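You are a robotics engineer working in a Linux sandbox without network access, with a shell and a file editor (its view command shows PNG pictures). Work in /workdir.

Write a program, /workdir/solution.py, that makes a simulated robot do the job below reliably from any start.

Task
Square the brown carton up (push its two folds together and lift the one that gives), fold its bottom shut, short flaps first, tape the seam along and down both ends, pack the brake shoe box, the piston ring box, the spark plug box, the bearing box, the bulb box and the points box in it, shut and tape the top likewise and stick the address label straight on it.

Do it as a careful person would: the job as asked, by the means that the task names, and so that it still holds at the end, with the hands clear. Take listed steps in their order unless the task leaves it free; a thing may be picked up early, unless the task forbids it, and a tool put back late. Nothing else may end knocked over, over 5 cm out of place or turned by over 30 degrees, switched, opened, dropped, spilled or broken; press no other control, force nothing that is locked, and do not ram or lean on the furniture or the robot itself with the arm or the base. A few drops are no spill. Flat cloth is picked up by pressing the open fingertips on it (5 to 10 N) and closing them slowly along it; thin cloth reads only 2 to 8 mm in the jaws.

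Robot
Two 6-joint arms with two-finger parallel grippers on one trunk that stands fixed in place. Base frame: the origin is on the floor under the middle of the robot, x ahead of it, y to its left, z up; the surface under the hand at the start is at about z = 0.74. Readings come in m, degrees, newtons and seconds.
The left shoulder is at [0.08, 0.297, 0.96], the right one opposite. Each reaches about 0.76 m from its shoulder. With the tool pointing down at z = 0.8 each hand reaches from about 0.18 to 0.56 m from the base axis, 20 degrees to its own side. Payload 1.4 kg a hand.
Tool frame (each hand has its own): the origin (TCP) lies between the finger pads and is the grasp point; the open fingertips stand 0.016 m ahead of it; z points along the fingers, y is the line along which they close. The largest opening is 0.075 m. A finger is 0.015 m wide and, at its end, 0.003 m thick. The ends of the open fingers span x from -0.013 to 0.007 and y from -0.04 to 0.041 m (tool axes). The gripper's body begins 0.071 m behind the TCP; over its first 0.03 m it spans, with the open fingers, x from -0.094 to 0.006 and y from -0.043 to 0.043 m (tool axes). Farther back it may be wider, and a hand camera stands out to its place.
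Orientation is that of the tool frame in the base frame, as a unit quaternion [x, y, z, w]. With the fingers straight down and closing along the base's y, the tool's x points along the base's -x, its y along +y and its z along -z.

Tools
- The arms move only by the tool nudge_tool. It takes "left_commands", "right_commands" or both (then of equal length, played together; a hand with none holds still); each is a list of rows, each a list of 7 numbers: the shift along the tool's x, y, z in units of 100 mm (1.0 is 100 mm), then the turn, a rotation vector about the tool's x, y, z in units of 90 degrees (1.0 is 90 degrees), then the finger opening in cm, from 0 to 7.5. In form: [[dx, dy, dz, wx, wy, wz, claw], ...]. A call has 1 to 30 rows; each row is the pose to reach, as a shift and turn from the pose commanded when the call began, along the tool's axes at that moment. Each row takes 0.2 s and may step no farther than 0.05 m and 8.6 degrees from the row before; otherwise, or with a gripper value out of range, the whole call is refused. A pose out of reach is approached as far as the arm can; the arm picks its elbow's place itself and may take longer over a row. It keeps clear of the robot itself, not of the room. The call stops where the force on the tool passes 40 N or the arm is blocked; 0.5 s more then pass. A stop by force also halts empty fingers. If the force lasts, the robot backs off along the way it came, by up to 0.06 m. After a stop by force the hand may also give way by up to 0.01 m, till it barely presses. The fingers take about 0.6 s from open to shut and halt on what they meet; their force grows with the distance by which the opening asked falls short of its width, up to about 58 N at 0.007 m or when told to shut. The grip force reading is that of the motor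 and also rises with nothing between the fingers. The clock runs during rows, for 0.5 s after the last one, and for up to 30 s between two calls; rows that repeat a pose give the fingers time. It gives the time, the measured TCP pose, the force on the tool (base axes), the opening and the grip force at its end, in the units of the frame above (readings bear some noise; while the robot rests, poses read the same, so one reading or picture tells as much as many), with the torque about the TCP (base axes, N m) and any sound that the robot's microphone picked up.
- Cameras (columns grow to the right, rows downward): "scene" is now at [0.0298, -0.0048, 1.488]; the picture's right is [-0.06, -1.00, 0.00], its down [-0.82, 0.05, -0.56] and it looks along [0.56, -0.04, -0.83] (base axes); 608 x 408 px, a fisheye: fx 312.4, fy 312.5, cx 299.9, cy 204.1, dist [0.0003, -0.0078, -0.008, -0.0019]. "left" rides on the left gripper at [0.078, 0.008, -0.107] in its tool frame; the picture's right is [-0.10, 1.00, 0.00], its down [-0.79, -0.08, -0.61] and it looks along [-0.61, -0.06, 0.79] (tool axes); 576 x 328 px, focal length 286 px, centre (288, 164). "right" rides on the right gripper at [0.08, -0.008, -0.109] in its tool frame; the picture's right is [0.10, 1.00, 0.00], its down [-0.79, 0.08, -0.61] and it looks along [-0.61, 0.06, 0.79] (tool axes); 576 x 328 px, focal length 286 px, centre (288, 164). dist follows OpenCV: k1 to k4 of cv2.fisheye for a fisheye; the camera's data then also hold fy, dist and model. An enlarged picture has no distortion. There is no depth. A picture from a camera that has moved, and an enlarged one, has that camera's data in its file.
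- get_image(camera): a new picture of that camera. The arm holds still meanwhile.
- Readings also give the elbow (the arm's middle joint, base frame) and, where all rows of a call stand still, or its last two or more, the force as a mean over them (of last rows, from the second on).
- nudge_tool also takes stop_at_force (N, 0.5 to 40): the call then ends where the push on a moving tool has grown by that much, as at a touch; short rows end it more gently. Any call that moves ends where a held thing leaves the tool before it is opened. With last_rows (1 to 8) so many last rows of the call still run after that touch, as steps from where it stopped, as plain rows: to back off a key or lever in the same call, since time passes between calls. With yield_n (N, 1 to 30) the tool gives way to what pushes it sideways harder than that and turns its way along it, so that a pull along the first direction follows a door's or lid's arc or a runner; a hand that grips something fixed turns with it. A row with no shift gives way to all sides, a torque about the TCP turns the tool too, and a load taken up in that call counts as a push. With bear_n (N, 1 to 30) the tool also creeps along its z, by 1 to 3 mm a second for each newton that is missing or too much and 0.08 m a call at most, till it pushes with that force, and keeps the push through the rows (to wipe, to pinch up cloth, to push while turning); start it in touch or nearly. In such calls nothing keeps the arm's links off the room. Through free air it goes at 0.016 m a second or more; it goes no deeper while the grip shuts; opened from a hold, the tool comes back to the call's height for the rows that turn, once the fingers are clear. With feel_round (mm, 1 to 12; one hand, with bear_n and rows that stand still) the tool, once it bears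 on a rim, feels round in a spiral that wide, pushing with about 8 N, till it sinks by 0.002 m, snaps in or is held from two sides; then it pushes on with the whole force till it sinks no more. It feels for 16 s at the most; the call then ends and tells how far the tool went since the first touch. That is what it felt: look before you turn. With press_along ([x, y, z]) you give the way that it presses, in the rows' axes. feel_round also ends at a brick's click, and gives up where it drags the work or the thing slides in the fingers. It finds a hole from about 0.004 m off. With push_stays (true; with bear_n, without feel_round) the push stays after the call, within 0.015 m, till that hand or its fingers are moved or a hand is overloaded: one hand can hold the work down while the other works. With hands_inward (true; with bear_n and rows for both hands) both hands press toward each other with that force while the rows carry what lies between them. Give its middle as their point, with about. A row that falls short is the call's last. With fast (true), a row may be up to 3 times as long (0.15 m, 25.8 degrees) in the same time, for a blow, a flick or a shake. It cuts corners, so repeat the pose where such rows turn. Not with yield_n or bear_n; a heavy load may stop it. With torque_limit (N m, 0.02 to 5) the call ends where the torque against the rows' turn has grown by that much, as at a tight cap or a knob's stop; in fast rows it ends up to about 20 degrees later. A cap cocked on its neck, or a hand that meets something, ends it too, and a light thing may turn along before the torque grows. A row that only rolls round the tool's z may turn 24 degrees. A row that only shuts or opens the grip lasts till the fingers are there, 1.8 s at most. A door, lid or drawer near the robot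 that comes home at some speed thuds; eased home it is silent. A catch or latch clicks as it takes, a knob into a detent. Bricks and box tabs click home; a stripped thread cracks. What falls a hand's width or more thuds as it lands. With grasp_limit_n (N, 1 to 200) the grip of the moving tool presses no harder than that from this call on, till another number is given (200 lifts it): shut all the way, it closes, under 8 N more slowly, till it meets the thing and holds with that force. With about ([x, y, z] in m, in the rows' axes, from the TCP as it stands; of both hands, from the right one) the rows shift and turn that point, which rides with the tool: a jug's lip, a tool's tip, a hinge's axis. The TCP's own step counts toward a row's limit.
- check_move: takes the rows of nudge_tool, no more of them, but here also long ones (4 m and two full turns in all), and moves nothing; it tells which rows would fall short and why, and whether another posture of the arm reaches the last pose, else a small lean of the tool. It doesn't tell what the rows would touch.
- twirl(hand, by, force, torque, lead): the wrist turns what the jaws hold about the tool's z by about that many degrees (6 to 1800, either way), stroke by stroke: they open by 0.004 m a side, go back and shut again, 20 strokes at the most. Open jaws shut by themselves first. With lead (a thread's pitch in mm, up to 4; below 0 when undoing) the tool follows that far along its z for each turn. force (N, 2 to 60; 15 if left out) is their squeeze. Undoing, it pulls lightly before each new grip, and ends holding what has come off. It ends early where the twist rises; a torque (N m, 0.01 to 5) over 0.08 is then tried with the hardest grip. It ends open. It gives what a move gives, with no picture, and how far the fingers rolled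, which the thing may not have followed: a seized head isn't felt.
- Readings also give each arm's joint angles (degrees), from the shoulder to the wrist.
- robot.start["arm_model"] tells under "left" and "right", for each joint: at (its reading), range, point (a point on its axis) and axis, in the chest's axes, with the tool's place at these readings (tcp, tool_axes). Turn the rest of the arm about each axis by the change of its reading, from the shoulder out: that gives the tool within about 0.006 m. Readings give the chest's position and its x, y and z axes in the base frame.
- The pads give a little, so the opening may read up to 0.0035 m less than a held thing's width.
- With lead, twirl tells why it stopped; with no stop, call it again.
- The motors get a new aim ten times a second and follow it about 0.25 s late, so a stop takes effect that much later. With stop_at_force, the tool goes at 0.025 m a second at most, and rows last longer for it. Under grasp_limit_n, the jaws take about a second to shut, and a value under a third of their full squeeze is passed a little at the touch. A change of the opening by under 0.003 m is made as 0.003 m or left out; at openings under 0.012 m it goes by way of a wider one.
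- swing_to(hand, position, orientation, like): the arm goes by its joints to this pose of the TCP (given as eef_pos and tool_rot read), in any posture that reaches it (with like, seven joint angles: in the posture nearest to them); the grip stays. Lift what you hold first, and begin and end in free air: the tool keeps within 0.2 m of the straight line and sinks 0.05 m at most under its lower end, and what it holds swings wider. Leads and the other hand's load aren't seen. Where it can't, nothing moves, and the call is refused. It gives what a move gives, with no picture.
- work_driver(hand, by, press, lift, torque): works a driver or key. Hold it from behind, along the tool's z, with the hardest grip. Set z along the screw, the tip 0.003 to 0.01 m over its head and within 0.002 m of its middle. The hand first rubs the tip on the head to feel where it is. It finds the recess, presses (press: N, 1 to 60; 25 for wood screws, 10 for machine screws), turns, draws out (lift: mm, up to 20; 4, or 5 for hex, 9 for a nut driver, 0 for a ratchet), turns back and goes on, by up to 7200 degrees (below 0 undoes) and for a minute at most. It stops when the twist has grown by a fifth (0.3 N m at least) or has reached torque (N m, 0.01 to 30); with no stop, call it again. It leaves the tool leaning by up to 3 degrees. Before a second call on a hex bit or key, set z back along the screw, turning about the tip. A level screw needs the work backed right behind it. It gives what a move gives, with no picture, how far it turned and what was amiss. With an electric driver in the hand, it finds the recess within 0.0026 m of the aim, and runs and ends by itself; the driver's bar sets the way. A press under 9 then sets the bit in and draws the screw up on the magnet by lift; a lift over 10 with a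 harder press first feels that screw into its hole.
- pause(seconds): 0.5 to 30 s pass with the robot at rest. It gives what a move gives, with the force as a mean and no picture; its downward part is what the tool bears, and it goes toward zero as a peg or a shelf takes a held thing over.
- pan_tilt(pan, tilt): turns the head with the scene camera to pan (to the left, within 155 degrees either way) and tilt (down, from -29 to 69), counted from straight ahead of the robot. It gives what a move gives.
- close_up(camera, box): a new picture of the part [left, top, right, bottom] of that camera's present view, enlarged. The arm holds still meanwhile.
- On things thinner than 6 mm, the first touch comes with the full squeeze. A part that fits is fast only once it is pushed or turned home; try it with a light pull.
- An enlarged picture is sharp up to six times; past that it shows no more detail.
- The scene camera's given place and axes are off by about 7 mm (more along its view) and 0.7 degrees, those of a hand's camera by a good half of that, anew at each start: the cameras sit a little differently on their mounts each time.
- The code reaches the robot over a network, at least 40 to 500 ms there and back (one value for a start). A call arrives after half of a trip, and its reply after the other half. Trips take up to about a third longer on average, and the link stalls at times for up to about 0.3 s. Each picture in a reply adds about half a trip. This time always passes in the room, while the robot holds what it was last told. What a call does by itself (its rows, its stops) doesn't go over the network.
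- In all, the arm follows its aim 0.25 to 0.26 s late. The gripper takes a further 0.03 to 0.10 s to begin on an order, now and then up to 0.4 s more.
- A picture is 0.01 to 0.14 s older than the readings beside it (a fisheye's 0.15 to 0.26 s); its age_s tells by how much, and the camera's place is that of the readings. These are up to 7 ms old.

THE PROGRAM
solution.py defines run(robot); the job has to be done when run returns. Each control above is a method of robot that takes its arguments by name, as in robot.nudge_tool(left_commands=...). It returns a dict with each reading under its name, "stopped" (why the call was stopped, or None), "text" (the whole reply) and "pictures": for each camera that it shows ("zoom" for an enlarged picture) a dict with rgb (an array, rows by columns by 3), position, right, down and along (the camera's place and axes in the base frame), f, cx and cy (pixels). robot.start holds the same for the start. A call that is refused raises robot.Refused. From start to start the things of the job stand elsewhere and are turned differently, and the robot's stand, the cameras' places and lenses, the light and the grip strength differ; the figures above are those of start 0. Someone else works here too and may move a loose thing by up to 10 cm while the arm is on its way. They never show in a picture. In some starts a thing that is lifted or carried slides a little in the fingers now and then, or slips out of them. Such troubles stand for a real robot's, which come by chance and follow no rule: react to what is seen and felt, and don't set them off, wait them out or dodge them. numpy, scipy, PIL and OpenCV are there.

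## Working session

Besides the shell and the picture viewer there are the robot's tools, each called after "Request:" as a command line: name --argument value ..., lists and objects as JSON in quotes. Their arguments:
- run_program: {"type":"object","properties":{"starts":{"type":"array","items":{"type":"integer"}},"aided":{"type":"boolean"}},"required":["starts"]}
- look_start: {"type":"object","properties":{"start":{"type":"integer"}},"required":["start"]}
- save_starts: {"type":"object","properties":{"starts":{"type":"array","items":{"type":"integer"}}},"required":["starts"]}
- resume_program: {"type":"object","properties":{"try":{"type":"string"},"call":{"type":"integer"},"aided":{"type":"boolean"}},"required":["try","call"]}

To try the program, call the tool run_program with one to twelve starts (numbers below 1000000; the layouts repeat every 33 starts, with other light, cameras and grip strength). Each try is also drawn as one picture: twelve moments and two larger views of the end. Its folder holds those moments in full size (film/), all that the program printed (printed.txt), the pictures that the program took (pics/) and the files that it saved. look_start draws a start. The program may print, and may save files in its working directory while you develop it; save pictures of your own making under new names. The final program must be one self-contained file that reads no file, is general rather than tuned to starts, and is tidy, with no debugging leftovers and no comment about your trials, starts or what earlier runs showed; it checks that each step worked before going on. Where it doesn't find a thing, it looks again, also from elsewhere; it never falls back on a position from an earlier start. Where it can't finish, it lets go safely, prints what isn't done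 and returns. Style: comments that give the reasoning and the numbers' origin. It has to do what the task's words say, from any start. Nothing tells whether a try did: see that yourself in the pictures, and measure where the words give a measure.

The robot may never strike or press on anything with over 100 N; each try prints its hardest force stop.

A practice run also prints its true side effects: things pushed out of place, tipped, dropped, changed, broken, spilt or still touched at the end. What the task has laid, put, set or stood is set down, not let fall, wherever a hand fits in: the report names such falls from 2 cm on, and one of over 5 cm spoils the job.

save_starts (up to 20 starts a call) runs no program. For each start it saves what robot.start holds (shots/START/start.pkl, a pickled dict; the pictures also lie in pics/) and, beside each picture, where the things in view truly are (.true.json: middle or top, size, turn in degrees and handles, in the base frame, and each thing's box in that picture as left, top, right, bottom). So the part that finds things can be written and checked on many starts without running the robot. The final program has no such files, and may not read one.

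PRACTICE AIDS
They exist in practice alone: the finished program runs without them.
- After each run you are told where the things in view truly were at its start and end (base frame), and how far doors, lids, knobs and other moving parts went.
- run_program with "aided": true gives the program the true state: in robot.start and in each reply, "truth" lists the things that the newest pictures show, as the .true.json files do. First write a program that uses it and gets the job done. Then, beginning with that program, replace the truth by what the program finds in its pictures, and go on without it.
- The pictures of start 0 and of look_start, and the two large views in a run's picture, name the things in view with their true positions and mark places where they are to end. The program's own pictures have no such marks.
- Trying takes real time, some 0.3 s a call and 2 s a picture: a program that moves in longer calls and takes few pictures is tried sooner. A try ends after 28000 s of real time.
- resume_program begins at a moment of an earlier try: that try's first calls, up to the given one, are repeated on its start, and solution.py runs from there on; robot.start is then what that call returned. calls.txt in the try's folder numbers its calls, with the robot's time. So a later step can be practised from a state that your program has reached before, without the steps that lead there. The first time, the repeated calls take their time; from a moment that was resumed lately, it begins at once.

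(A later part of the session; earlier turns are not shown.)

Request:
resume_program --try "055_start2" --call 71 --aided true

```text
start 2: the program ran to its end; ended at 196 s after 55 calls; force stops 0; side effects: none; picture: runs/056_start2/film.png
truly, at the start (base frame, m): brown carton middle [0.47, -0.02, 0.742], turned -87.0 degrees; brake shoe box middle [0.731, 0.26, 0.758], turned 60.0 degrees; brown carton inside top [0.425, -0.022, 0.818], turned -87.0 degrees; piston ring box middle [0.749, 0.058, 0.749], turned 79.0 degrees; spark plug box middle [0.492, 0.28, 0.753], turned 49.0 degrees; bearing box middle [0.592, 0.182, 0.751], turned -28.0 degrees; bulb box middle [0.473, 0.189, 0.759], turned 166.0 degrees; points box middle [0.681, 0.403, 0.752], turned -51.0 degrees; address label middle [0.767, -0.427, 0.815], turned -77.0 degrees; brown carton back bottom flap middle [0.387, -0.174, 0.751], turned to 0.0 degrees (shut 90.0, open 0.0); brown carton front bottom flap middle [0.381, -0.024, 0.742], turned to 0.0 degrees (shut 90.0, open 0.0); brown carton left bottom flap middle [0.383, 0.011, 0.748], turned to 0.0 degrees (shut 90.0, open 0.0); brown carton back wall middle [0.476, -0.17, 0.751], turned to 178.0 degrees (shut 90.0, open 0.0); brown carton left wall middle [0.468, 0.015, 0.748], turned to 2.0 degrees (shut 90.0, open 0.0); brown carton back top flap middle [0.565, -0.166, 0.751], turned to 0.0 degrees (shut 90.0, open 0.0); brown carton front top flap middle [0.558, -0.016, 0.742], turned to 0.0 degrees (shut 90.0, open 0.0)
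truly, at the end (base frame, m): brown carton middle [0.47, -0.02, 0.742], turned -87.0 degrees; brake shoe box middle [0.731, 0.26, 0.758], turned 60.0 degrees; brown carton inside top [0.425, -0.022, 0.818], turned -87.0 degrees; piston ring box middle [0.749, 0.058, 0.749], turned 79.0 degrees; spark plug box middle [0.492, 0.28, 0.753], turned 49.0 degrees; bearing box middle [0.592, 0.182, 0.751], turned -28.0 degrees; bulb box middle [0.473, 0.189, 0.759], turned 166.0 degrees; points box middle [0.681, 0.403, 0.752], turned -51.0 degrees; address label middle [0.767, -0.427, 0.815], turned -77.0 degrees; red tape gun middle [0.547, -0.355, 0.769], turned 8.0 degrees; brown carton back wall middle [0.476, -0.17, 0.751], turned to 178.0 degrees (shut 90.0, open 0.0); brown carton back top flap middle [0.565, -0.166, 0.751], turned to 0.0 degrees (shut 90.0, open 0.0); brown carton back bottom flap middle [0.387, -0.174, 0.751], turned to 0.0 degrees (shut 90.0, open 0.0); steel plate middle [0.493, 0.59, 0.753], turned -80.0 degrees; plate rest middle [0.568, 0.59, 0.746], turned -90.0 degrees
truly, parts that move: brown carton back bottom flap turns from 90 (shut) to 0 (open) degrees: 0 at the start, 0 to 0 on the way, 0 at the end; brown carton front bottom flap turns from 90 (shut) to 0 (open) degrees: 0 at the start, 0 to 0 on the way, 0 at the end; brown carton left bottom flap turns from 90 (shut) to 0 (open) degrees: 0 at the start, 0 to 0 on the way, 0 at the end; brown carton back wall turns from 90 (shut) to 0 (open) degrees: 178 at the start, 178 to 178 on the way, 178 at the end; brown carton left wall turns from 90 (shut) to 0 (open) degrees: 2 at the start, 2 to 2 on the way, 2 at the end; brown carton back top flap turns from 90 (shut) to 0 (open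) degrees: 0 at the start, 0 to 0 on the way, 0 at the end; brown carton front top flap turns from 90 (shut) to 0 (open) degrees: 0 at the start, 0 to 0 on the way, 0 at the end; brown carton left top flap turns from 90 (shut) to 0 (open) degrees: 0 at the start, 0 to 0 on the way, 0 at the end
30 0 model touches at 0.743 [ 0.006 -0.003  0.     0.   ]
true 0.7425389208732129 lowest model point 0.7394644326725964
50 0 model touches at 0.7445962666587138 [ 0.006 -0.003  0.     0.   ]
true 0.7459192764732097 lowest model point 0.7379389716344825
58 0 model touches at 0.7578032778052703 [ 0.086  0.    -0.138  0.018]
true 0.7491751404857575 lowest model point 0.7333105460140042
66 0 model touches at 0.7804352526128032 [ 0.086  0.    -0.138  0.018]
true 0.7750320420718148 lowest model point 0.7345810048367718
66 20 model touches at 0.775697208831274 [ 0.086  0.    -0.138  0.018]
true 0.7654704238764305 lowest model point 0.7314357535817944
66 -20 model touches at 0.775697208831274 [ 0.086  0.    -0.138  0.018]
true 0.7715422779930925 lowest model point 0.7388065350172723
Done.
calls 126 t 196.0 real 161
```

```bash
cd /workdir; ls; wc -l src/*; cat src/a_base.py src/b_arm.py
```

```text
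dev
old
pics
runs
shots
solution.py
src
start0
v
   131 src/a_base.py
   373 src/b_arm.py
   124 src/c_view.py
   171 src/d_things.py
   270 src/e_eyes.py
   259 src/f_bench.py
   303 src/g_boxes.py
   285 src/h_carton.py
   158 src/i_tape.py
    77 src/j_label.py
    30 src/k_run.py
  2181 total
"""Set up a flat carton, tape its bottom, pack six boxes, tape its top and label it.

The head camera finds every thing by fitting a model of it to an enlarged picture. Every step is
looked at afterwards and done again if it did not take. The arms are soft, so a force is applied
by aiming past the contact by what the joints give under that force.
Units: metres, degrees, newtons. Positions are in the base frame unless a comment says otherwise.
"""
from dataclasses import dataclass, field, replace
from functools import lru_cache
from itertools import product

import cv2
import numpy as np
from scipy.optimize import least_squares
from scipy.spatial.distance import cdist
from scipy.spatial.transform import Rotation

# --------------------------------------------------------------------------------------- geometry

X, Y, Z = np.eye(3)
FLAT = np.array([1.0, 1.0, 0.0])  # multiplying by this drops the height
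DOWN = np.diag([-1.0, 1.0, -1.0])  # tool pointing down, jaws closing along y, camera at the back
TABLE = 0.74


class Trouble(Exception):
    """A step went wrong in a way that calls for a new look and another attempt."""


def vec(*parts):
    return np.array(parts, float)


def norm(v):
    return np.linalg.norm(v, axis=-1)


def unit(v):
    return v / np.linalg.norm(v, axis=-1, keepdims=True)


def lerp(a, b, t):
    return np.asarray(a, float) * (1 - t) + np.asarray(b, float) * t


def cos(deg):
    return np.cos(np.radians(deg))


def sin(deg):
    return np.sin(np.radians(deg))


def heading(deg):
    return vec(cos(deg), sin(deg), 0)


def bearing(v):
    return np.degrees(np.arctan2(v[..., 1], v[..., 0]))


def wrap(deg, period=360):
    return (deg + period / 2) % period - period / 2


def rot(axis, deg):
    """Rotation matrix about an axis; an array of angles gives a stack of them."""
    x, y, z = unit(axis)
    k = np.array([[0, -z, y], [z, 0, -x], [-y, x, 0]])
    a = np.radians(np.asarray(deg, float))[..., None, None]
    return np.eye(3) + np.sin(a) * k + (1 - np.cos(a)) * (k @ k)


def turn_between(a, b):
    """Rotation vector in degrees, in the axes of a, that turns a into b."""
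    return Rotation.from_matrix(a.T @ b).as_rotvec(degrees=True)


def turned(rotvec):
    return Rotation.from_rotvec(rotvec, degrees=True).as_matrix()


def frame(z, y):
    """Axes with the given z, and y as near to the given one as it can be."""
    z = unit(z)
    x = unit(np.cross(y, z))
    return np.column_stack([x, np.cross(z, x), z])


def tilted(towards, tilt, roll):
    """Tool axes: tilted from straight down towards a bearing, then rolled about the fingers."""
    return rot(Z, towards) @ rot(Y, -tilt) @ DOWN @ rot(Z, roll)


@dataclass
class Block:
    """A cuboid. Spheres, here and below, are arrays whose last axis is x, y, z, radius."""

    centre: np.ndarray
    axes: np.ndarray
    half: np.ndarray

    def gap(self, spheres):
        d = np.abs((spheres[..., :3] - self.centre) @ self.axes) - self.half
        return norm(np.maximum(d, 0)) + np.minimum(d.max(-1), 0) - spheres[..., 3]

    def corners(self):
        return self.centre + grid(*[(-1, 1)] * 3).T * self.half @ self.axes.T

    def blocks(self):
        return [self]

    def parts(self):
        return [self.corners()]

    def points(self, counts=(5, 3, 2)):
        """A lattice of points that fills it, as spheres without a radius."""
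        lattice = grid(*(np.linspace(-1, 1, n) for n in counts)).T
        return np.c_[self.centre + lattice * self.half @ self.axes.T, np.zeros(len(lattice))]


def placed(spheres, origin, axes):
    """Spheres given in a frame, in the frame around it."""
    return np.c_[origin + spheres[:, :3] @ axes.T, spheres[:, 3]]


def grid(*values):
    """All combinations of the given values: one array for each argument."""
    return np.array(list(product(*values)), float).T


# ------------------------------------------------------------------------------------------- arms

# Joint ranges and link lengths are those of robot.start["arm_model"], less 2 degrees at each stop.
# The elbow (third joint) is straight at 13.8 degrees; bent to 24, it costs only 2 mm of reach.
JOINT_LOW = vec(-146, -86, 24, -86, 4, -116)
JOINT_HIGH = vec(171, 116, 173, 86, 176, 116)
UPPER_ARM, FOREARM, FOREARM_KINK, WRIST_LINK = 0.264, 0.25224, 13.761, 0.074
TIP_AHEAD = 0.016  # the fingertips stand this far ahead of the TCP
TIP_TO_WRIST = vec(-0.044, 0, -0.1823)  # in tool axes
STIFFNESS = vec(80, 80, 80, 10, 10, 10)  # N m per radian: how the joints give under a steady push
WIDE = 0.075  # largest opening
TOOL_DOWN = vec(0, 25, 105, 50, 90, 0)  # a posture in the middle of the work


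def slack(q):
    """Degrees left to the nearest joint stop; negative if a posture can't be taken."""
    return np.minimum(q - JOINT_LOW, JOINT_HIGH - q).min(-1)


@lru_cache
def hand_spheres(opening):
    """The gripper in tool axes about the fingertips: wedge fingers, body, wrist, camera stalk."""
    spheres = []
    for z, back, thick in ((0, -0.006, 0.003), (-0.012, -0.015, 0.004), (-0.024, -0.025, 0.006),
                           (-0.036, -0.035, 0.01), (-0.049, -0.048, 0.014), (-0.061, -0.07, 0.019),
                           (-0.072, -0.094, 0.023)):
        spheres += [(x, side * (opening / 2 + thick), z, 0)
                    for x in np.linspace(back, 0.006, 3) for side in (-1, 1)]
    for x, side in product((-0.094, -0.044, 0.006), (-1, 0, 1)):
        spheres += [(x, side * max(0.043, opening / 2 + 0.026), -0.082, 0),
                    (x, side * 0.043, -0.111, 0)]
    spheres += [(-0.044, 0, z, 0.03) for z in (-0.096, -0.126, -0.151)]
    spheres += [(0.086, 0, -0.138, 0.018), (0.05, 0, -0.14, 0.007), (0.02, 0, -0.14, 0.007)]
    return np.array(spheres)


@dataclass
class Goal:
    """Where the fingertips are wanted, the opening (None keeps it), and the force to exert."""

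    tip: np.ndarray
    axes: np.ndarray
    jaws: float = None
    push: np.ndarray = field(default_factory=lambda: np.zeros(3))

    def moved(self, by, **changes):
        return replace(self, tip=self.tip + by, **changes)


@dataclass
class Load:
    """What a hand holds, in tool axes about the fingertips."""

    name: str
    thing: object
    source: object = None  # the thing as it lay before, in the base frame
    width: float = 0.0  # between the jaws
    weight: float = 0.0
    contact: np.ndarray = field(default_factory=lambda: np.zeros(3))  # where a push acts


class Arm:
    """Kinematics and state of one arm. Poses are those of the point between the fingertips."""

    def __init__(self, name):
        self.name = name
        self.side = 1 if name == "left" else -1
        self.base = vec(0.06, 0.3 * self.side, 0.96)
        self.flange = np.array([[1, 0, 0], [0, 0, -self.side], [0, self.side, 0]], float)
        self.trim = np.zeros(3)  # added to every aim, against friction and sag
        self.offsets, self.shift = np.zeros(6), np.zeros(3)  # true minus read: joints, base
        self.load = None
        self.tip = self.axes = self.joints = self.opening = None  # readings
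        self.aim = self.sent = None  # the goal last asked for, and the pose sent for it

    def calibrate(self, offsets, shift):
        """Take joint offsets into account. The readings are nearly right with the tool pointing
        down, so the base is shifted to make up for the offsets there, and then by shift more."""
        self.offsets, self.shift = offsets, np.zeros(3)
        self.shift = shift + self.chain(TOOL_DOWN, raw=True)[0] - self.chain(TOOL_DOWN)[0]

    def read(self, reply):
        axes = Rotation.from_quat(reply[self.name + "_tool_rot"]).as_matrix()
        tip = reply[self.name + "_eef_pos"] + axes[:, 2] * TIP_AHEAD
        self.joints = self.inverse(tip + self.shift, axes) + self.offsets
        self.tip, self.axes = self.chain(self.joints)[:2]
        self.opening = reply[self.name + "_opening"]

    def resync(self):
        """After a stop of either arm the robot takes the measured pose for the commanded one."""
        jaws = self.aim.jaws if self.aim else self.opening
        self.aim = Goal(self.tip, self.axes, jaws)
        self.sent = Goal(*self.chain(self.joints, raw=True)[:2], jaws)
        self.trim = np.zeros(3)

    def with_jaws(self, goal):
        return replace(goal, jaws=self.aim.jaws) if goal.jaws is None else goal

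    def chain(self, q, raw=False):
        """For joint readings (one set or a stack): tip, tool axes, joint points and joint axes.
        With raw, as the robot itself reckons them."""
        base = self.base if raw else self.base + self.shift
        q = np.moveaxis(q if raw else q + self.offsets, -1, 0)
        swivel = rot(Z, -self.side * q[0])
        up, across = swivel[..., 2], swivel[..., 1]
        upper, fore, link = (swivel @ rot(Y, a) for a in
                             (q[1], q[1] + q[2] - FOREARM_KINK, q[1] + q[2] + q[3]))
        shoulder = base + 0.02 * swivel[..., 0]
        elbow = shoulder + UPPER_ARM * upper[..., 2]
        cuff = elbow + FOREARM * fore[..., 2]
        wrist = cuff + WRIST_LINK * link[..., 2]
        axes = link @ rot(X, -self.side * q[4]) @ self.flange @ rot(Z, -self.side * q[5])
        points = [base + 0 * wrist, shoulder, elbow, cuff, wrist, wrist]
        hinges = [-self.side * up, across, across, across, -self.side * link[..., 0],
                  -self.side * axes[..., 2]]
        return wrist - axes @ TIP_TO_WRIST, axes, np.stack(points, -2), np.stack(hinges, -2)

    def inverse(self, tip, axes):
        """Joint readings for a pose or a stack. Out of reach, the elbow comes out below its range."""
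        reach = tip + axes @ TIP_TO_WRIST - self.base - self.shift
        swivel = bearing(reach)
        local = rot(Z, -swivel) @ axes
        pitch = np.degrees(np.arctan2(local[..., 0, 2], local[..., 2, 2]))
        out = norm(reach[..., :2]) - 0.02 - WRIST_LINK * sin(pitch)
        up = reach[..., 2] - WRIST_LINK * cos(pitch)
        bend = (out**2 + up**2 - UPPER_ARM**2 - FOREARM**2) / (2 * UPPER_ARM * FOREARM)
        elbow = np.degrees(np.arccos(np.clip(bend, -1, 1)))
        lift = np.degrees(np.arctan2(out, up)
                          - np.arctan2(FOREARM * sin(elbow), UPPER_ARM + FOREARM * cos(elbow)))
        elbow = elbow + FOREARM_KINK - 170 * np.maximum(0, bend - 1)
        wrist = np.degrees(np.arccos(np.clip(-self.side * local[..., 1, 2], -1, 1)))
        roll = bearing((rot(Y, -pitch) @ local)[..., 0, :])
        return np.stack([-self.side * swivel, lift, elbow, wrap(pitch - lift - elbow), wrist,
                         self.side * roll], -1) - self.offsets

    def solve(self, tip, axes):
        """Joint angles within range. If need be the tool leans, so that the tip stays on target."""
        q = self.inverse(tip, axes)
        start = np.clip(q, JOINT_LOW, JOINT_HIGH)
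        if np.array_equal(q, start):
            return q

        def miss(joints):
            there, held, _, _ = self.chain(joints)
            return np.r_[(there - tip) * 1e4, turn_between(axes, held)]  # 1 mm counts as 10 degrees

        return least_squares(miss, start, bounds=(JOINT_LOW - 1e-6, JOINT_HIGH + 1e-6), xtol=1e-4).x

    def command(self, goal):
        """The pose to send, so that the soft joints end up at the goal and exert its push."""
        q = self.solve(goal.tip + self.trim, goal.axes)
        tip, axes, points, hinges = self.chain(q)
        forces = [(tip, goal.push)]
        if self.load:
            forces = [(tip + axes @ self.load.contact, goal.push),
                      (tip + axes @ self.load.thing.centre, Z * self.load.weight)]
        torque = sum((hinges * np.cross(at - points, force)).sum(1) for at, force in forces)
        q = np.clip(q + np.degrees(torque / STIFFNESS), JOINT_LOW, JOINT_HIGH)
        return Goal(*self.chain(q, raw=True)[:2], goal.jaws)

    def spheres(self, q, opening=None):
        """The hand, its load and then, as the last 13, the links, for one or more postures."""
        tip, axes, points, hinges = self.chain(q)
        hand = hand_spheres(self.aim.jaws if opening is None else opening)
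        if self.load:
            hand = np.vstack([hand, self.load.thing.points()])
        _, shoulder, elbow, cuff, wrist, _ = np.moveaxis(points, -2, 0)
        links = [wrist, wrist + hinges[..., 4, :] * self.side * 0.05, cuff]
        links += [lerp(a, b, t) for a, b in ((cuff, elbow), (elbow, shoulder))
                  for t in (0.2, 0.4, 0.6, 0.8, 1)]
        centres = np.concatenate([tip[..., None, :] + hand[:, :3] @ np.swapaxes(axes, -1, -2),
                                  np.stack(links, -2)], -2)
        radii = np.r_[hand[:, 3], 0.035, 0.035, [0.046] * 6, [0.05] * 5]
        return np.concatenate([centres, centres[..., :1] * 0 + radii[:, None]], -1)

    def contact(self, pose=None):
        """The working point (the fingertips, or that of a held tool) in a pose or as read."""
        pose = pose or self
        return pose.tip + pose.axes @ self.load.contact if self.load else pose.tip

    def holding(self, place):
        """The goal that brings what is held to a place."""
        axes = place.axes @ self.load.thing.axes.T
        return Goal(place.centre - axes @ self.load.thing.centre, axes, 0)

    def holds(self):
        """The pads give, so the opening reads up to 3.5 mm less than the width."""
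        return -0.007 < self.opening - self.load.width < 0.004

    def correct(self, along=np.eye(3), gain=0.7):
        """Trim away the present position error along those directions in which nothing touches."""
        error = self.contact(self.aim) - self.contact()
        for direction in along:
            self.trim = self.trim + gain * direction * np.clip(error @ direction, -0.012, 0.012)
        self.trim = np.clip(self.trim, -0.02, 0.02)
        return max(abs(error @ direction) for direction in along)


class Rig:
    """Both arms: straight moves in contact, and planned moves through free air."""

    def __init__(self, robot):
        self.robot = robot
        self.left, self.right = self.arms = Arm("left"), Arm("right")
        self.heard = []
        self.adrift = False
        self.random = np.random.default_rng(0)
        self.read(robot.start)
        for arm in self.arms:
            arm.resync()

    def read(self, reply):
        if "left_eef_pos" in reply:
            for arm in self.arms:
                arm.read(reply)
        for line in reply["text"].splitlines():
            if line.startswith("heard:"):
                self.heard += line[6:].replace(",", " ").split()
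        return reply

    def pause(self, seconds):
        self.read(self.robot.pause(seconds=seconds))

    def anchor(self, arm):
        """Rows are relative, and a stop leaves their origin some mm in doubt. This move is not."""
        pose = arm.sent
        self.read(self.robot.swing_to(
            hand=arm.name, position=(pose.tip - TIP_AHEAD * pose.axes[:, 2]).tolist(),
            orientation=Rotation.from_matrix(pose.axes).as_quat().tolist()))

    def send(self, poses, **options):
        """Play lists of poses {arm: [Goal]} together, split into the rows and calls allowed."""
        rows = {arm: [arm.sent] for arm in poses}
        for k in range(len(next(iter(poses.values())))):
            legs = {arm: (rows[arm][-1], poses[arm][k]) for arm in poses}
            count = max(steps(*leg, 0.035, 7.5) for leg in legs.values())
            for arm, leg in legs.items():
                rows[arm] += [blend(*leg, (i + 1) / count) for i in range(count)]
        for first in range(1, len(next(iter(rows.values()))), 30):
            commands = {arm.name + "_commands": [row(arm.sent, p) for p in path[first:first + 30]]
                        for arm, path in rows.items()}
            reply = self.read(self.robot.nudge_tool(**commands, **options))
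            for arm, path in rows.items():
                arm.sent = path[first:first + 30][-1]
            if reply["stopped"] or "out of reach" in reply["text"]:
                for arm in self.arms:
                    arm.resync()
                self.adrift = True
                raise Trouble(reply["stopped"] or "a pose was out of reach")

    def move(self, paths, step=0.02, turn=6, hold=0, **options):
        """Straight lines through {arm: goal or list of goals}; step and turn are per 0.2 s row."""
        paths = {arm: path if isinstance(path, list) else [path] for arm, path in paths.items()}
        poses = {arm: [] for arm in paths}
        for goals in zip(*paths.values()):
            goals = [arm.with_jaws(goal) for arm, goal in zip(paths, goals)]
            count = max(steps(arm.aim, goal, step, turn) for arm, goal in zip(paths, goals))
            for arm, goal in zip(paths, goals):
                poses[arm] += [arm.command(blend(arm.aim, goal, (i + 1) / count))
                               for i in range(count)]
                arm.aim = goal
        self.send({arm: path + path[-1:] * hold for arm, path in poses.items()}, **options)

    def settle(self, *arms, within=0.0015):
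        """Trim the arms onto their aims; they have to be in free air."""
        for _ in range(3):
            if max(arm.correct() for arm in arms) < within:
                break
            self.move({arm: arm.aim for arm in arms}, hold=1)

    def grip(self, arm, opening, force=200):
        self.move({arm: replace(arm.aim, jaws=opening)}, hold=4, grasp_limit_n=force)

    def other(self, arm):
        return self.right if arm is self.left else self.left

    def clearance(self, arm, q, things, opening=None):
        """Least distance of the arm to the table, the things, the other arm and its own stand."""
        body = arm.spheres(q, opening)
        hand = body[..., :-13, :]
        gaps = [body[..., 2] - body[..., 3] - TABLE] + [thing.gap(body) for thing in things]
        gaps.append(norm(hand[..., :2]) - hand[..., 3] - 0.09)  # the head's mast
        gaps.append(norm(hand[..., :2] - arm.base[:2]) - hand[..., 3] - 0.075)  # own shoulder
        gaps.append(apart(body, self.other(arm).spheres(self.other(arm).joints)[::2]))
        return np.min([gap.min(-1) for gap in gaps], 0)

    def route(self, arm, start, end, things, opening):
        """Postures from start to end that keep 2 cm off everything, or less near the two ends."""
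        ends = np.array([start, end])
        tips, gaps = arm.chain(ends)[0], self.clearance(arm, ends, things, opening)

        def free(a, b):
            q = np.linspace(a, b, int(abs(b - a).max() / 2.5) + 2)
            needed = (gaps - 0.003 + 0.2 * cdist(arm.chain(q)[0], tips)).min(1)
            return (self.clearance(arm, q, things, opening) >= np.minimum(needed, 0.02)).all()

        if free(start, end):
            return [start, end]
        # Grow a random tree from either end, each node kept as the path that leads to it.
        trees = [[[start]], [[end]]]
        for k in range(2000):
            own, other = trees[k % 2], trees[1 - k % 2]
            path = own[self.random.integers(len(own))]
            q = np.clip(path[-1] + self.random.normal(0, 1, 6) * vec(9, 9, 9, 12, 12, 15),
                        JOINT_LOW, JOINT_HIGH)
            if not free(path[-1], q):
                continue
            own.append(path + [q])
            nearest = min(other, key=lambda p: norm(p[-1] - q))
            if free(q, nearest[-1]):
                path = (own[-1] + nearest[::-1])[::-1 if k % 2 else 1]
                short, i = [start], 0
                while i < len(path) - 1:
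                    i = next(j for j in range(len(path) - 1, i, -1)
                             if j == i + 1 or free(path[i], path[j]))
                    short.append(path[i])
                return short
        raise Trouble(f"no free way for the {arm.name} arm")

    def way(self, arm, goal, things):
        """One posture a row on the way to a goal, no part of the hand faster than 0.14 m/s."""
        start, end = arm.solve(arm.aim.tip, arm.aim.axes), arm.solve(goal.tip, goal.axes)
        route = self.route(arm, start, end, things, max(goal.jaws, arm.aim.jaws))
        postures = []
        for a, b in zip(route, route[1:]):
            swept = norm(np.diff(arm.spheres(np.linspace(a, b, 5))[..., :3], axis=0)).sum(0).max()
            count = int(max(swept / 0.028, abs(b - a).max() / 7)) + 1
            postures += list(np.linspace(a, b, count + 1)[1:])
        return postures

    def travel(self, goals, things):
        """Go to {arm: goal} through free air; both at once unless they would come near each other."""
        goals = {arm: arm.with_jaws(goal) for arm, goal in goals.items()}
        ways = {arm: self.way(arm, goal, things) for arm, goal in goals.items()}
        count = max(map(len, ways.values())) + 1
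        ways = {arm: way + way[-1:] * (count - len(way)) for arm, way in ways.items()}
        if len(ways) == 2:
            bodies = zip(*(arm.spheres(np.array(way)) for arm, way in ways.items()))
            if min(apart(a, b).min() for a, b in bodies) < 0.02:
                for arm, goal in goals.items():
                    self.travel({arm: goal}, things)
                return
        for arm, goal in goals.items():
            arm.aim, arm.trim = goal, np.zeros(3)
        self.send({arm: [arm.command(Goal(*arm.chain(q)[:2], arm.aim.jaws)) for q in way]
                   for arm, way in ways.items()})


def apart(spheres, others):
    """Distances between two arms, less 0.012 for the parts that the spheres leave out."""
    distances = cdist(spheres[..., :3].reshape(-1, 3), others[:, :3]) - others[:, 3]
    return distances.min(1).reshape(spheres.shape[:-1]) - spheres[..., 3] - 0.012


def steps(a, b, step, turn):
    """How many rows it takes from one goal to the next; a force builds up by 3 N a row."""
    return int(max(norm(b.tip - a.tip) / step, norm(turn_between(a.axes, b.axes)) / turn,
                   norm(b.push - a.push) / 3) - 1e-6) + 1


def blend(a, b, t):
    return Goal(lerp(a.tip, b.tip, t), a.axes @ turned(turn_between(a.axes, b.axes) * t), b.jaws,
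                lerp(a.push, b.push, t))


def row(origin, pose):
    """A pose as a row of nudge_tool: the TCP's shift in 0.1 m, the turn in 90 degrees, cm."""
    shift = pose.tip - origin.tip - (pose.axes[:, 2] - origin.axes[:, 2]) * TIP_AHEAD
    return [*(shift @ origin.axes * 10).tolist(),
            *(turn_between(origin.axes, pose.axes) / 90).tolist(),
            float(np.clip(pose.jaws, 0, WIDE) * 100)]
```

```bash
cd /workdir; cat src/c_view.py src/d_things.py
```

```text
# --------------------------------------------------------------------------------------- pictures

# Colours are told apart by log(R/G) and log(G/B), which shade and exposure leave alone. These are
# the ranges (low, high) of the two, measured with the carton's colour balanced to CARD_COLOUR.
CARD_COLOUR = vec(0.2, 0.36)
COLOURS = {
    "card": ((0.12, 0.28), (0.28, 0.46)),
    "wood": ((0.1, 0.27), (0.1, 0.28)),
    "grey": ((-0.12, 0.1), (-0.11, 0.17)),
    "blue": ((-3, -0.03), (-3, -0.14)),
    "green": ((-3, -0.14), (0.04, 3)),
    "red": ((0.36, 4), (-0.3, 0.25)),
    "orange": ((0.28, 1.2), (0.27, 4)),
    "yellow": ((-0.1, 0.28), (0.48, 4)),
}


class View:
    """An enlarged picture (a pinhole view), with the camera's mounting error taken out."""

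    def __init__(self, picture, mount, cast, shrink=2):
        rgb = cv2.resize(picture["rgb"], None, fx=1 / shrink, fy=1 / shrink,
                         interpolation=cv2.INTER_AREA)
        logs = np.log(cv2.GaussianBlur(rgb.astype(np.float32), (0, 0), 0.7) + 4)
        self.chroma = logs[..., :2] - logs[..., 1:] - cast
        self.light = logs.mean(-1)
        self.shape = self.light.shape
        self.focal = picture["f"] / shrink
        self.middle = vec(picture["cx"], picture["cy"]) / shrink - 0.5
        self.hidden = np.zeros(self.shape, bool)
        self.picture = picture
        self.remount(mount)

    def remount(self, mount):
        """mount: the camera's shift (3 numbers) and turn (3 more) from where it is said to be."""
        given = np.column_stack([self.picture[axis] for axis in ("right", "down", "along")])
        self.position = self.picture["position"] + given @ mount[:3]
        self.axes = given @ turned(mount[3:])

    def project(self, points):
        d = (points - self.position) @ self.axes
        return self.middle + self.focal * d[..., :2] / np.maximum(d[..., 2:], 0.05)

    def locate(self, pixels, height):
        """The points at that height which these pixels show."""
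        flat = (pixels - self.middle) / self.focal
        rays = flat @ self.axes[:, :2].T + self.axes[:, 2]
        return self.position + rays * (height - self.position[2]) / rays[..., 2:]

    def scale(self, points):
        """Pixels per metre at these points."""
        return self.focal / np.maximum((points - self.position) @ self.axes[:, 2], 0.05)

    def brush(self, point, size):
        return np.ones((round(size * self.scale(point)) | 1,) * 2, np.uint8)

    def mask(self, *colours):
        found = np.zeros(self.shape, bool)
        for colour in colours:
            low, high = np.transpose(COLOURS[colour])
            found |= ((self.chroma > low) & (self.chroma < high)).all(-1)
        return found

    def table_light(self):
        wood = self.light[self.mask("wood")]
        return np.median(wood if len(wood) else self.light)

    def draw(self, parts):
        """The silhouette of a body made of convex parts, each given by its corner points."""
        canvas = np.zeros(self.shape, np.uint8)
        for part in parts:
            hull = cv2.convexHull(np.rint(self.project(part) * 16).astype(np.int32))
            cv2.fillConvexPoly(canvas, hull, 1, shift=4)
        return canvas

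    def cover(self, spheres, margin):
        """The pixels that these spheres, grown by a margin, may hide."""
        canvas = np.zeros(self.shape, np.uint8)
        radii = (spheres[:, 3] + margin) * self.scale(spheres[:, :3])
        for pixel, radius in zip(self.project(spheres[:, :3]), radii):
            cv2.circle(canvas, np.rint(pixel).astype(int).tolist(), int(radius), 1, -1)
        return canvas > 0

    def sample(self, image, points):
        """The values of a map of this view at a grid of points."""
        return cv2.remap(image.astype(np.float32), self.project(points).astype(np.float32), None,
                         cv2.INTER_NEAREST)

    def patches(self, mask, least, most=np.inf):
        """The pixels of each patch of a mask whose area on the table is within these bounds."""
        _, labels = cv2.connectedComponents(mask.astype(np.uint8))
        patches = [np.argwhere(labels == k)[:, ::-1]
                   for k in np.flatnonzero(np.bincount(labels.ravel()) > 30) if k]
        return [patch for patch in patches
                if least < len(patch) / self.scale(self.locate(patch.mean(0), TABLE))**2 < most]

    def fit(self, weights, parts, start, scales, prior=0.0, finest=0.04):
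        """Parameters for which the silhouette of parts(parameters) gathers the most weight.

        A pattern search that tries each parameter alone and in pairs, so as not to stall on a
        ridge. With prior, straying from the start costs that share of the area per scale squared.
        """
        weights = weights.astype(np.float32)
        start, scales = np.asarray(start, float), np.asarray(scales, float)
        cost = np.asarray(prior) * self.draw(parts(start)).sum()

        def score(p):
            canvas = self.draw(parts(p))
            gathered = cv2.mean(weights, canvas)[0] * cv2.countNonZero(canvas)
            return gathered - (cost * ((p - start) / scales)**2).sum()

        single = np.eye(len(start))
        pairs = [a + sign * b for i, a in enumerate(single[:3]) for b in single[i + 1:]
                 for sign in (-1, 1)]
        best, value, size = start, score(start), 1.0
        while size > finest:
            before = value
            for direction, sign in product([*single, *pairs], (-1, 1)):
                while (tried := score(trial := best + sign * size * direction * scales)) > value:
                    best, value = trial, tried
            size *= 1 if value > before + 0.002 * abs(before) else 0.5
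        return best, value


# ----------------------------------------------------------------------------------------- things

# The carton, measured between its fold lines: half its length, half its width, its walls' height
# and its flaps' length. Its own x runs across it and its y along the seam.
LONG, SHORT, WALL, FLAP = 0.1115, 0.0765, 0.101, 0.075
CARD = 0.004  # thickness: by so much the short flaps are hinged below the long ones
SIDES = np.array([X, Y, -X, -Y])  # far, left, near, right while the carton's yaw is 0
FAR_SIDE, LEFT_SIDE, NEAR_SIDE, RIGHT_SIDE = range(4)

BOXES = {  # colour; length, width and height
    "brake shoe box": ("blue", vec(0.11, 0.052, 0.036)),
    "bulb box": ("grey", vec(0.07, 0.04, 0.038)),
    "spark plug box": ("yellow", vec(0.09, 0.026, 0.026)),
    "points box": ("orange", vec(0.055, 0.038, 0.024)),
    "bearing box": ("green", vec(0.054, 0.054, 0.022)),
    "piston ring box": ("red", vec(0.056, 0.056, 0.018)),
}
GUN, LABEL = "tape gun", "label"
LABEL_HALF, LABEL_HEIGHT = vec(0.057, 0.038, 0), 0.815  # its x points from the free end inwards


@dataclass
class Tube:
    """The carton lying on a long wall. At a rise of 0 degrees it is flat, at 90 it is square."""

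    centre: np.ndarray  # of the wall that it lies on, at z = 0
    yaw: float
    rise: float
    taped: bool = False  # its far end is shut
    scales = (0.006, 0.006, 4, 8)

    @property
    def axes(self):
        return rot(Z, self.yaw)

    def at(self, across, along, z):
        return self.centre + self.axes @ vec(across, along, z)

    def numbers(self):
        return np.r_[self.centre[:2], self.yaw, self.rise]

    def having(self, p):
        return replace(self, centre=vec(p[0], p[1], 0), yaw=p[2], rise=np.clip(p[3], 0, 150))

    def parts(self):
        wall = 2 * SHORT - CARD
        layers = ((0, TABLE), (-wall * cos(self.rise), TABLE + 2 * CARD + wall * sin(self.rise)))
        ends = (-WALL / 2 - FLAP, WALL / 2 + (CARD if self.taped else FLAP))
        return [self.centre + vec(*((x, y + shift, z) for x in ends for y in (-LONG, LONG)
                                    for shift, z in layers)) @ self.axes.T]

    def blocks(self):
        local = self.parts()[0] @ self.axes
        return [Block(self.axes @ local.mean(0), self.axes, np.ptp(local, axis=0) / 2)]


@dataclass
class Carton:
    """The carton standing: inverted, on the edges of its top flaps, or upright on its bottom."""

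    centre: np.ndarray  # at z = 0
    yaw: float
    inverted: bool
    flaps: np.ndarray = field(default_factory=lambda: np.zeros(4))  # by side: 0 open, 90 shut
    skew: float = 0.0  # degrees out of square
    scales = (0.006, 0.006, 4, 3, 20, 20, 20, 20)

    @property
    def axes(self):
        return rot(Z, self.yaw)

    @property
    def top(self):
        """The height of the long flaps' hinges."""
        return TABLE + WALL + (FLAP + 0.001 if self.inverted else 0.002)

    def at(self, across, along, above):
        return self.centre + self.axes @ vec(across, along, self.top + above)

    def numbers(self):
        return np.r_[self.centre[:2], self.yaw, self.skew, self.flaps]

    def having(self, p):
        return replace(self, centre=vec(p[0], p[1], 0), yaw=p[2], skew=p[3],
                       flaps=np.clip(p[4:], -60, 90))

    def flap(self, side, angle):
        """The middle of a flap's hinge, and as axes its outer normal, hinge and way to its edge."""
        out = self.axes @ SIDES[side]
        along = np.cross(Z, out)
        hinge = self.at(*SIDES[side, :2] * (SHORT, LONG), -CARD * (side % 2))
        return hinge, rot(along, -angle) @ np.column_stack([out, along, Z])

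    def blocks(self):
        height = (self.top - TABLE) / 2
        blocks = [Block(self.at(0, 0, -height), self.axes, vec(SHORT, LONG, height))]
        for side, angle in enumerate(self.flaps):
            hinge, axes = self.flap(side, angle)
            half = vec(CARD / 4, (SHORT if side % 2 else LONG) - 0.002, FLAP / 2)
            blocks.append(Block(hinge + axes[:, 2] * FLAP / 2, axes, half))
        return blocks

    def parts(self):
        shear = np.outer(self.axes[:, 0], self.axes[:, 1]) * sin(self.skew)
        corners = [block.corners() for block in self.blocks()]
        return [points + (points - self.centre) @ shear for points in corners]


@dataclass
class Gun:
    """The tape gun. Its x runs from the handle to the roller and its z along the roll's axle."""

    origin: np.ndarray
    axes: np.ndarray
    HEIGHT = TABLE + 0.029  # of the origin while it lies on its side
    WEIGHT, CENTRE = 4.3, vec(0.04, 0, 0)  # from the joint torques while it is held
    ROLL, ROLL_RADIUS = vec(0.036, 0.01, 0), 0.055
    ROLLER, ROLLER_RADIUS = vec(0.1415, -0.05, 0), 0.012
    HANDLE = 0.025  # its width
    GRIP = vec(-0.05, -0.016, 0)  # on the handle, as near the roll as the fingers can go
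    SPHERES = vec(*[(x, -0.016, 0, 0.016) for x in np.linspace(-0.14, -0.04, 6)],
                  *[(*(vec(0.036, 0.01, 0) + 0.029 * heading(a)), 0.028) for a in range(0, 360, 45)],
                  *[(0.1415, -0.05, z, 0.012) for z in (-0.016, 0, 0.016)],
                  *[(0.11, -0.025, z, 0.017) for z in (-0.011, 0.011)])

    @property
    def centre(self):
        return self.at(self.CENTRE)

    def at(self, point):
        return self.origin + self.axes @ point

    def blocks(self):
        return [Block(self.at(centre), self.axes, vec(*half)) for centre, half in (
            ((-0.0875, -0.016, 0), (0.066, 0.0125, 0.012)), (self.ROLL, (0.05, 0.05, 0.027)),
            ((0.12, -0.035, 0), (0.033, 0.028, 0.027)))]

    def parts(self):
        """What shows red or orange: the handle and the roll."""
        rim = self.ROLL + self.ROLL_RADIUS * rot(Z, np.arange(0, 360, 15))[:, :, 0]
        roll = np.vstack([rim + 0.025 * Z, rim - 0.025 * Z])
        return [self.blocks()[0].corners(), self.origin + roll @ self.axes.T]

    def points(self):
        return placed(self.SPHERES, self.origin, self.axes)


def lying(point, yaw, half):
    """A block that lies on the table."""
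    return Block(vec(point[0], point[1], TABLE + half[2]), rot(Z, yaw), half)


def yaw_of(thing):
    return bearing(thing.axes[:, 0])


def shifted(before, now, distance=0.012, angle=6, period=180):
    """Whether a thing has left its place by more than two sightings of it differ."""
    return (norm((now.centre - before.centre)[:2]) > distance
            or abs(wrap(yaw_of(now) - yaw_of(before), period)) > angle)


def wall_at(y):
    return Block(vec(0.5, y - 0.2, 1), np.eye(3), vec(1, 0.2, 1))


def feeder_of(label):
    """The feeder under the label: 0.12 square, with the label's near end overhanging by 0.024."""
    return lying(label.centre + 0.026 * label.axes[:, 0], yaw_of(label), vec(0.059, 0.06, 0.0375))
```

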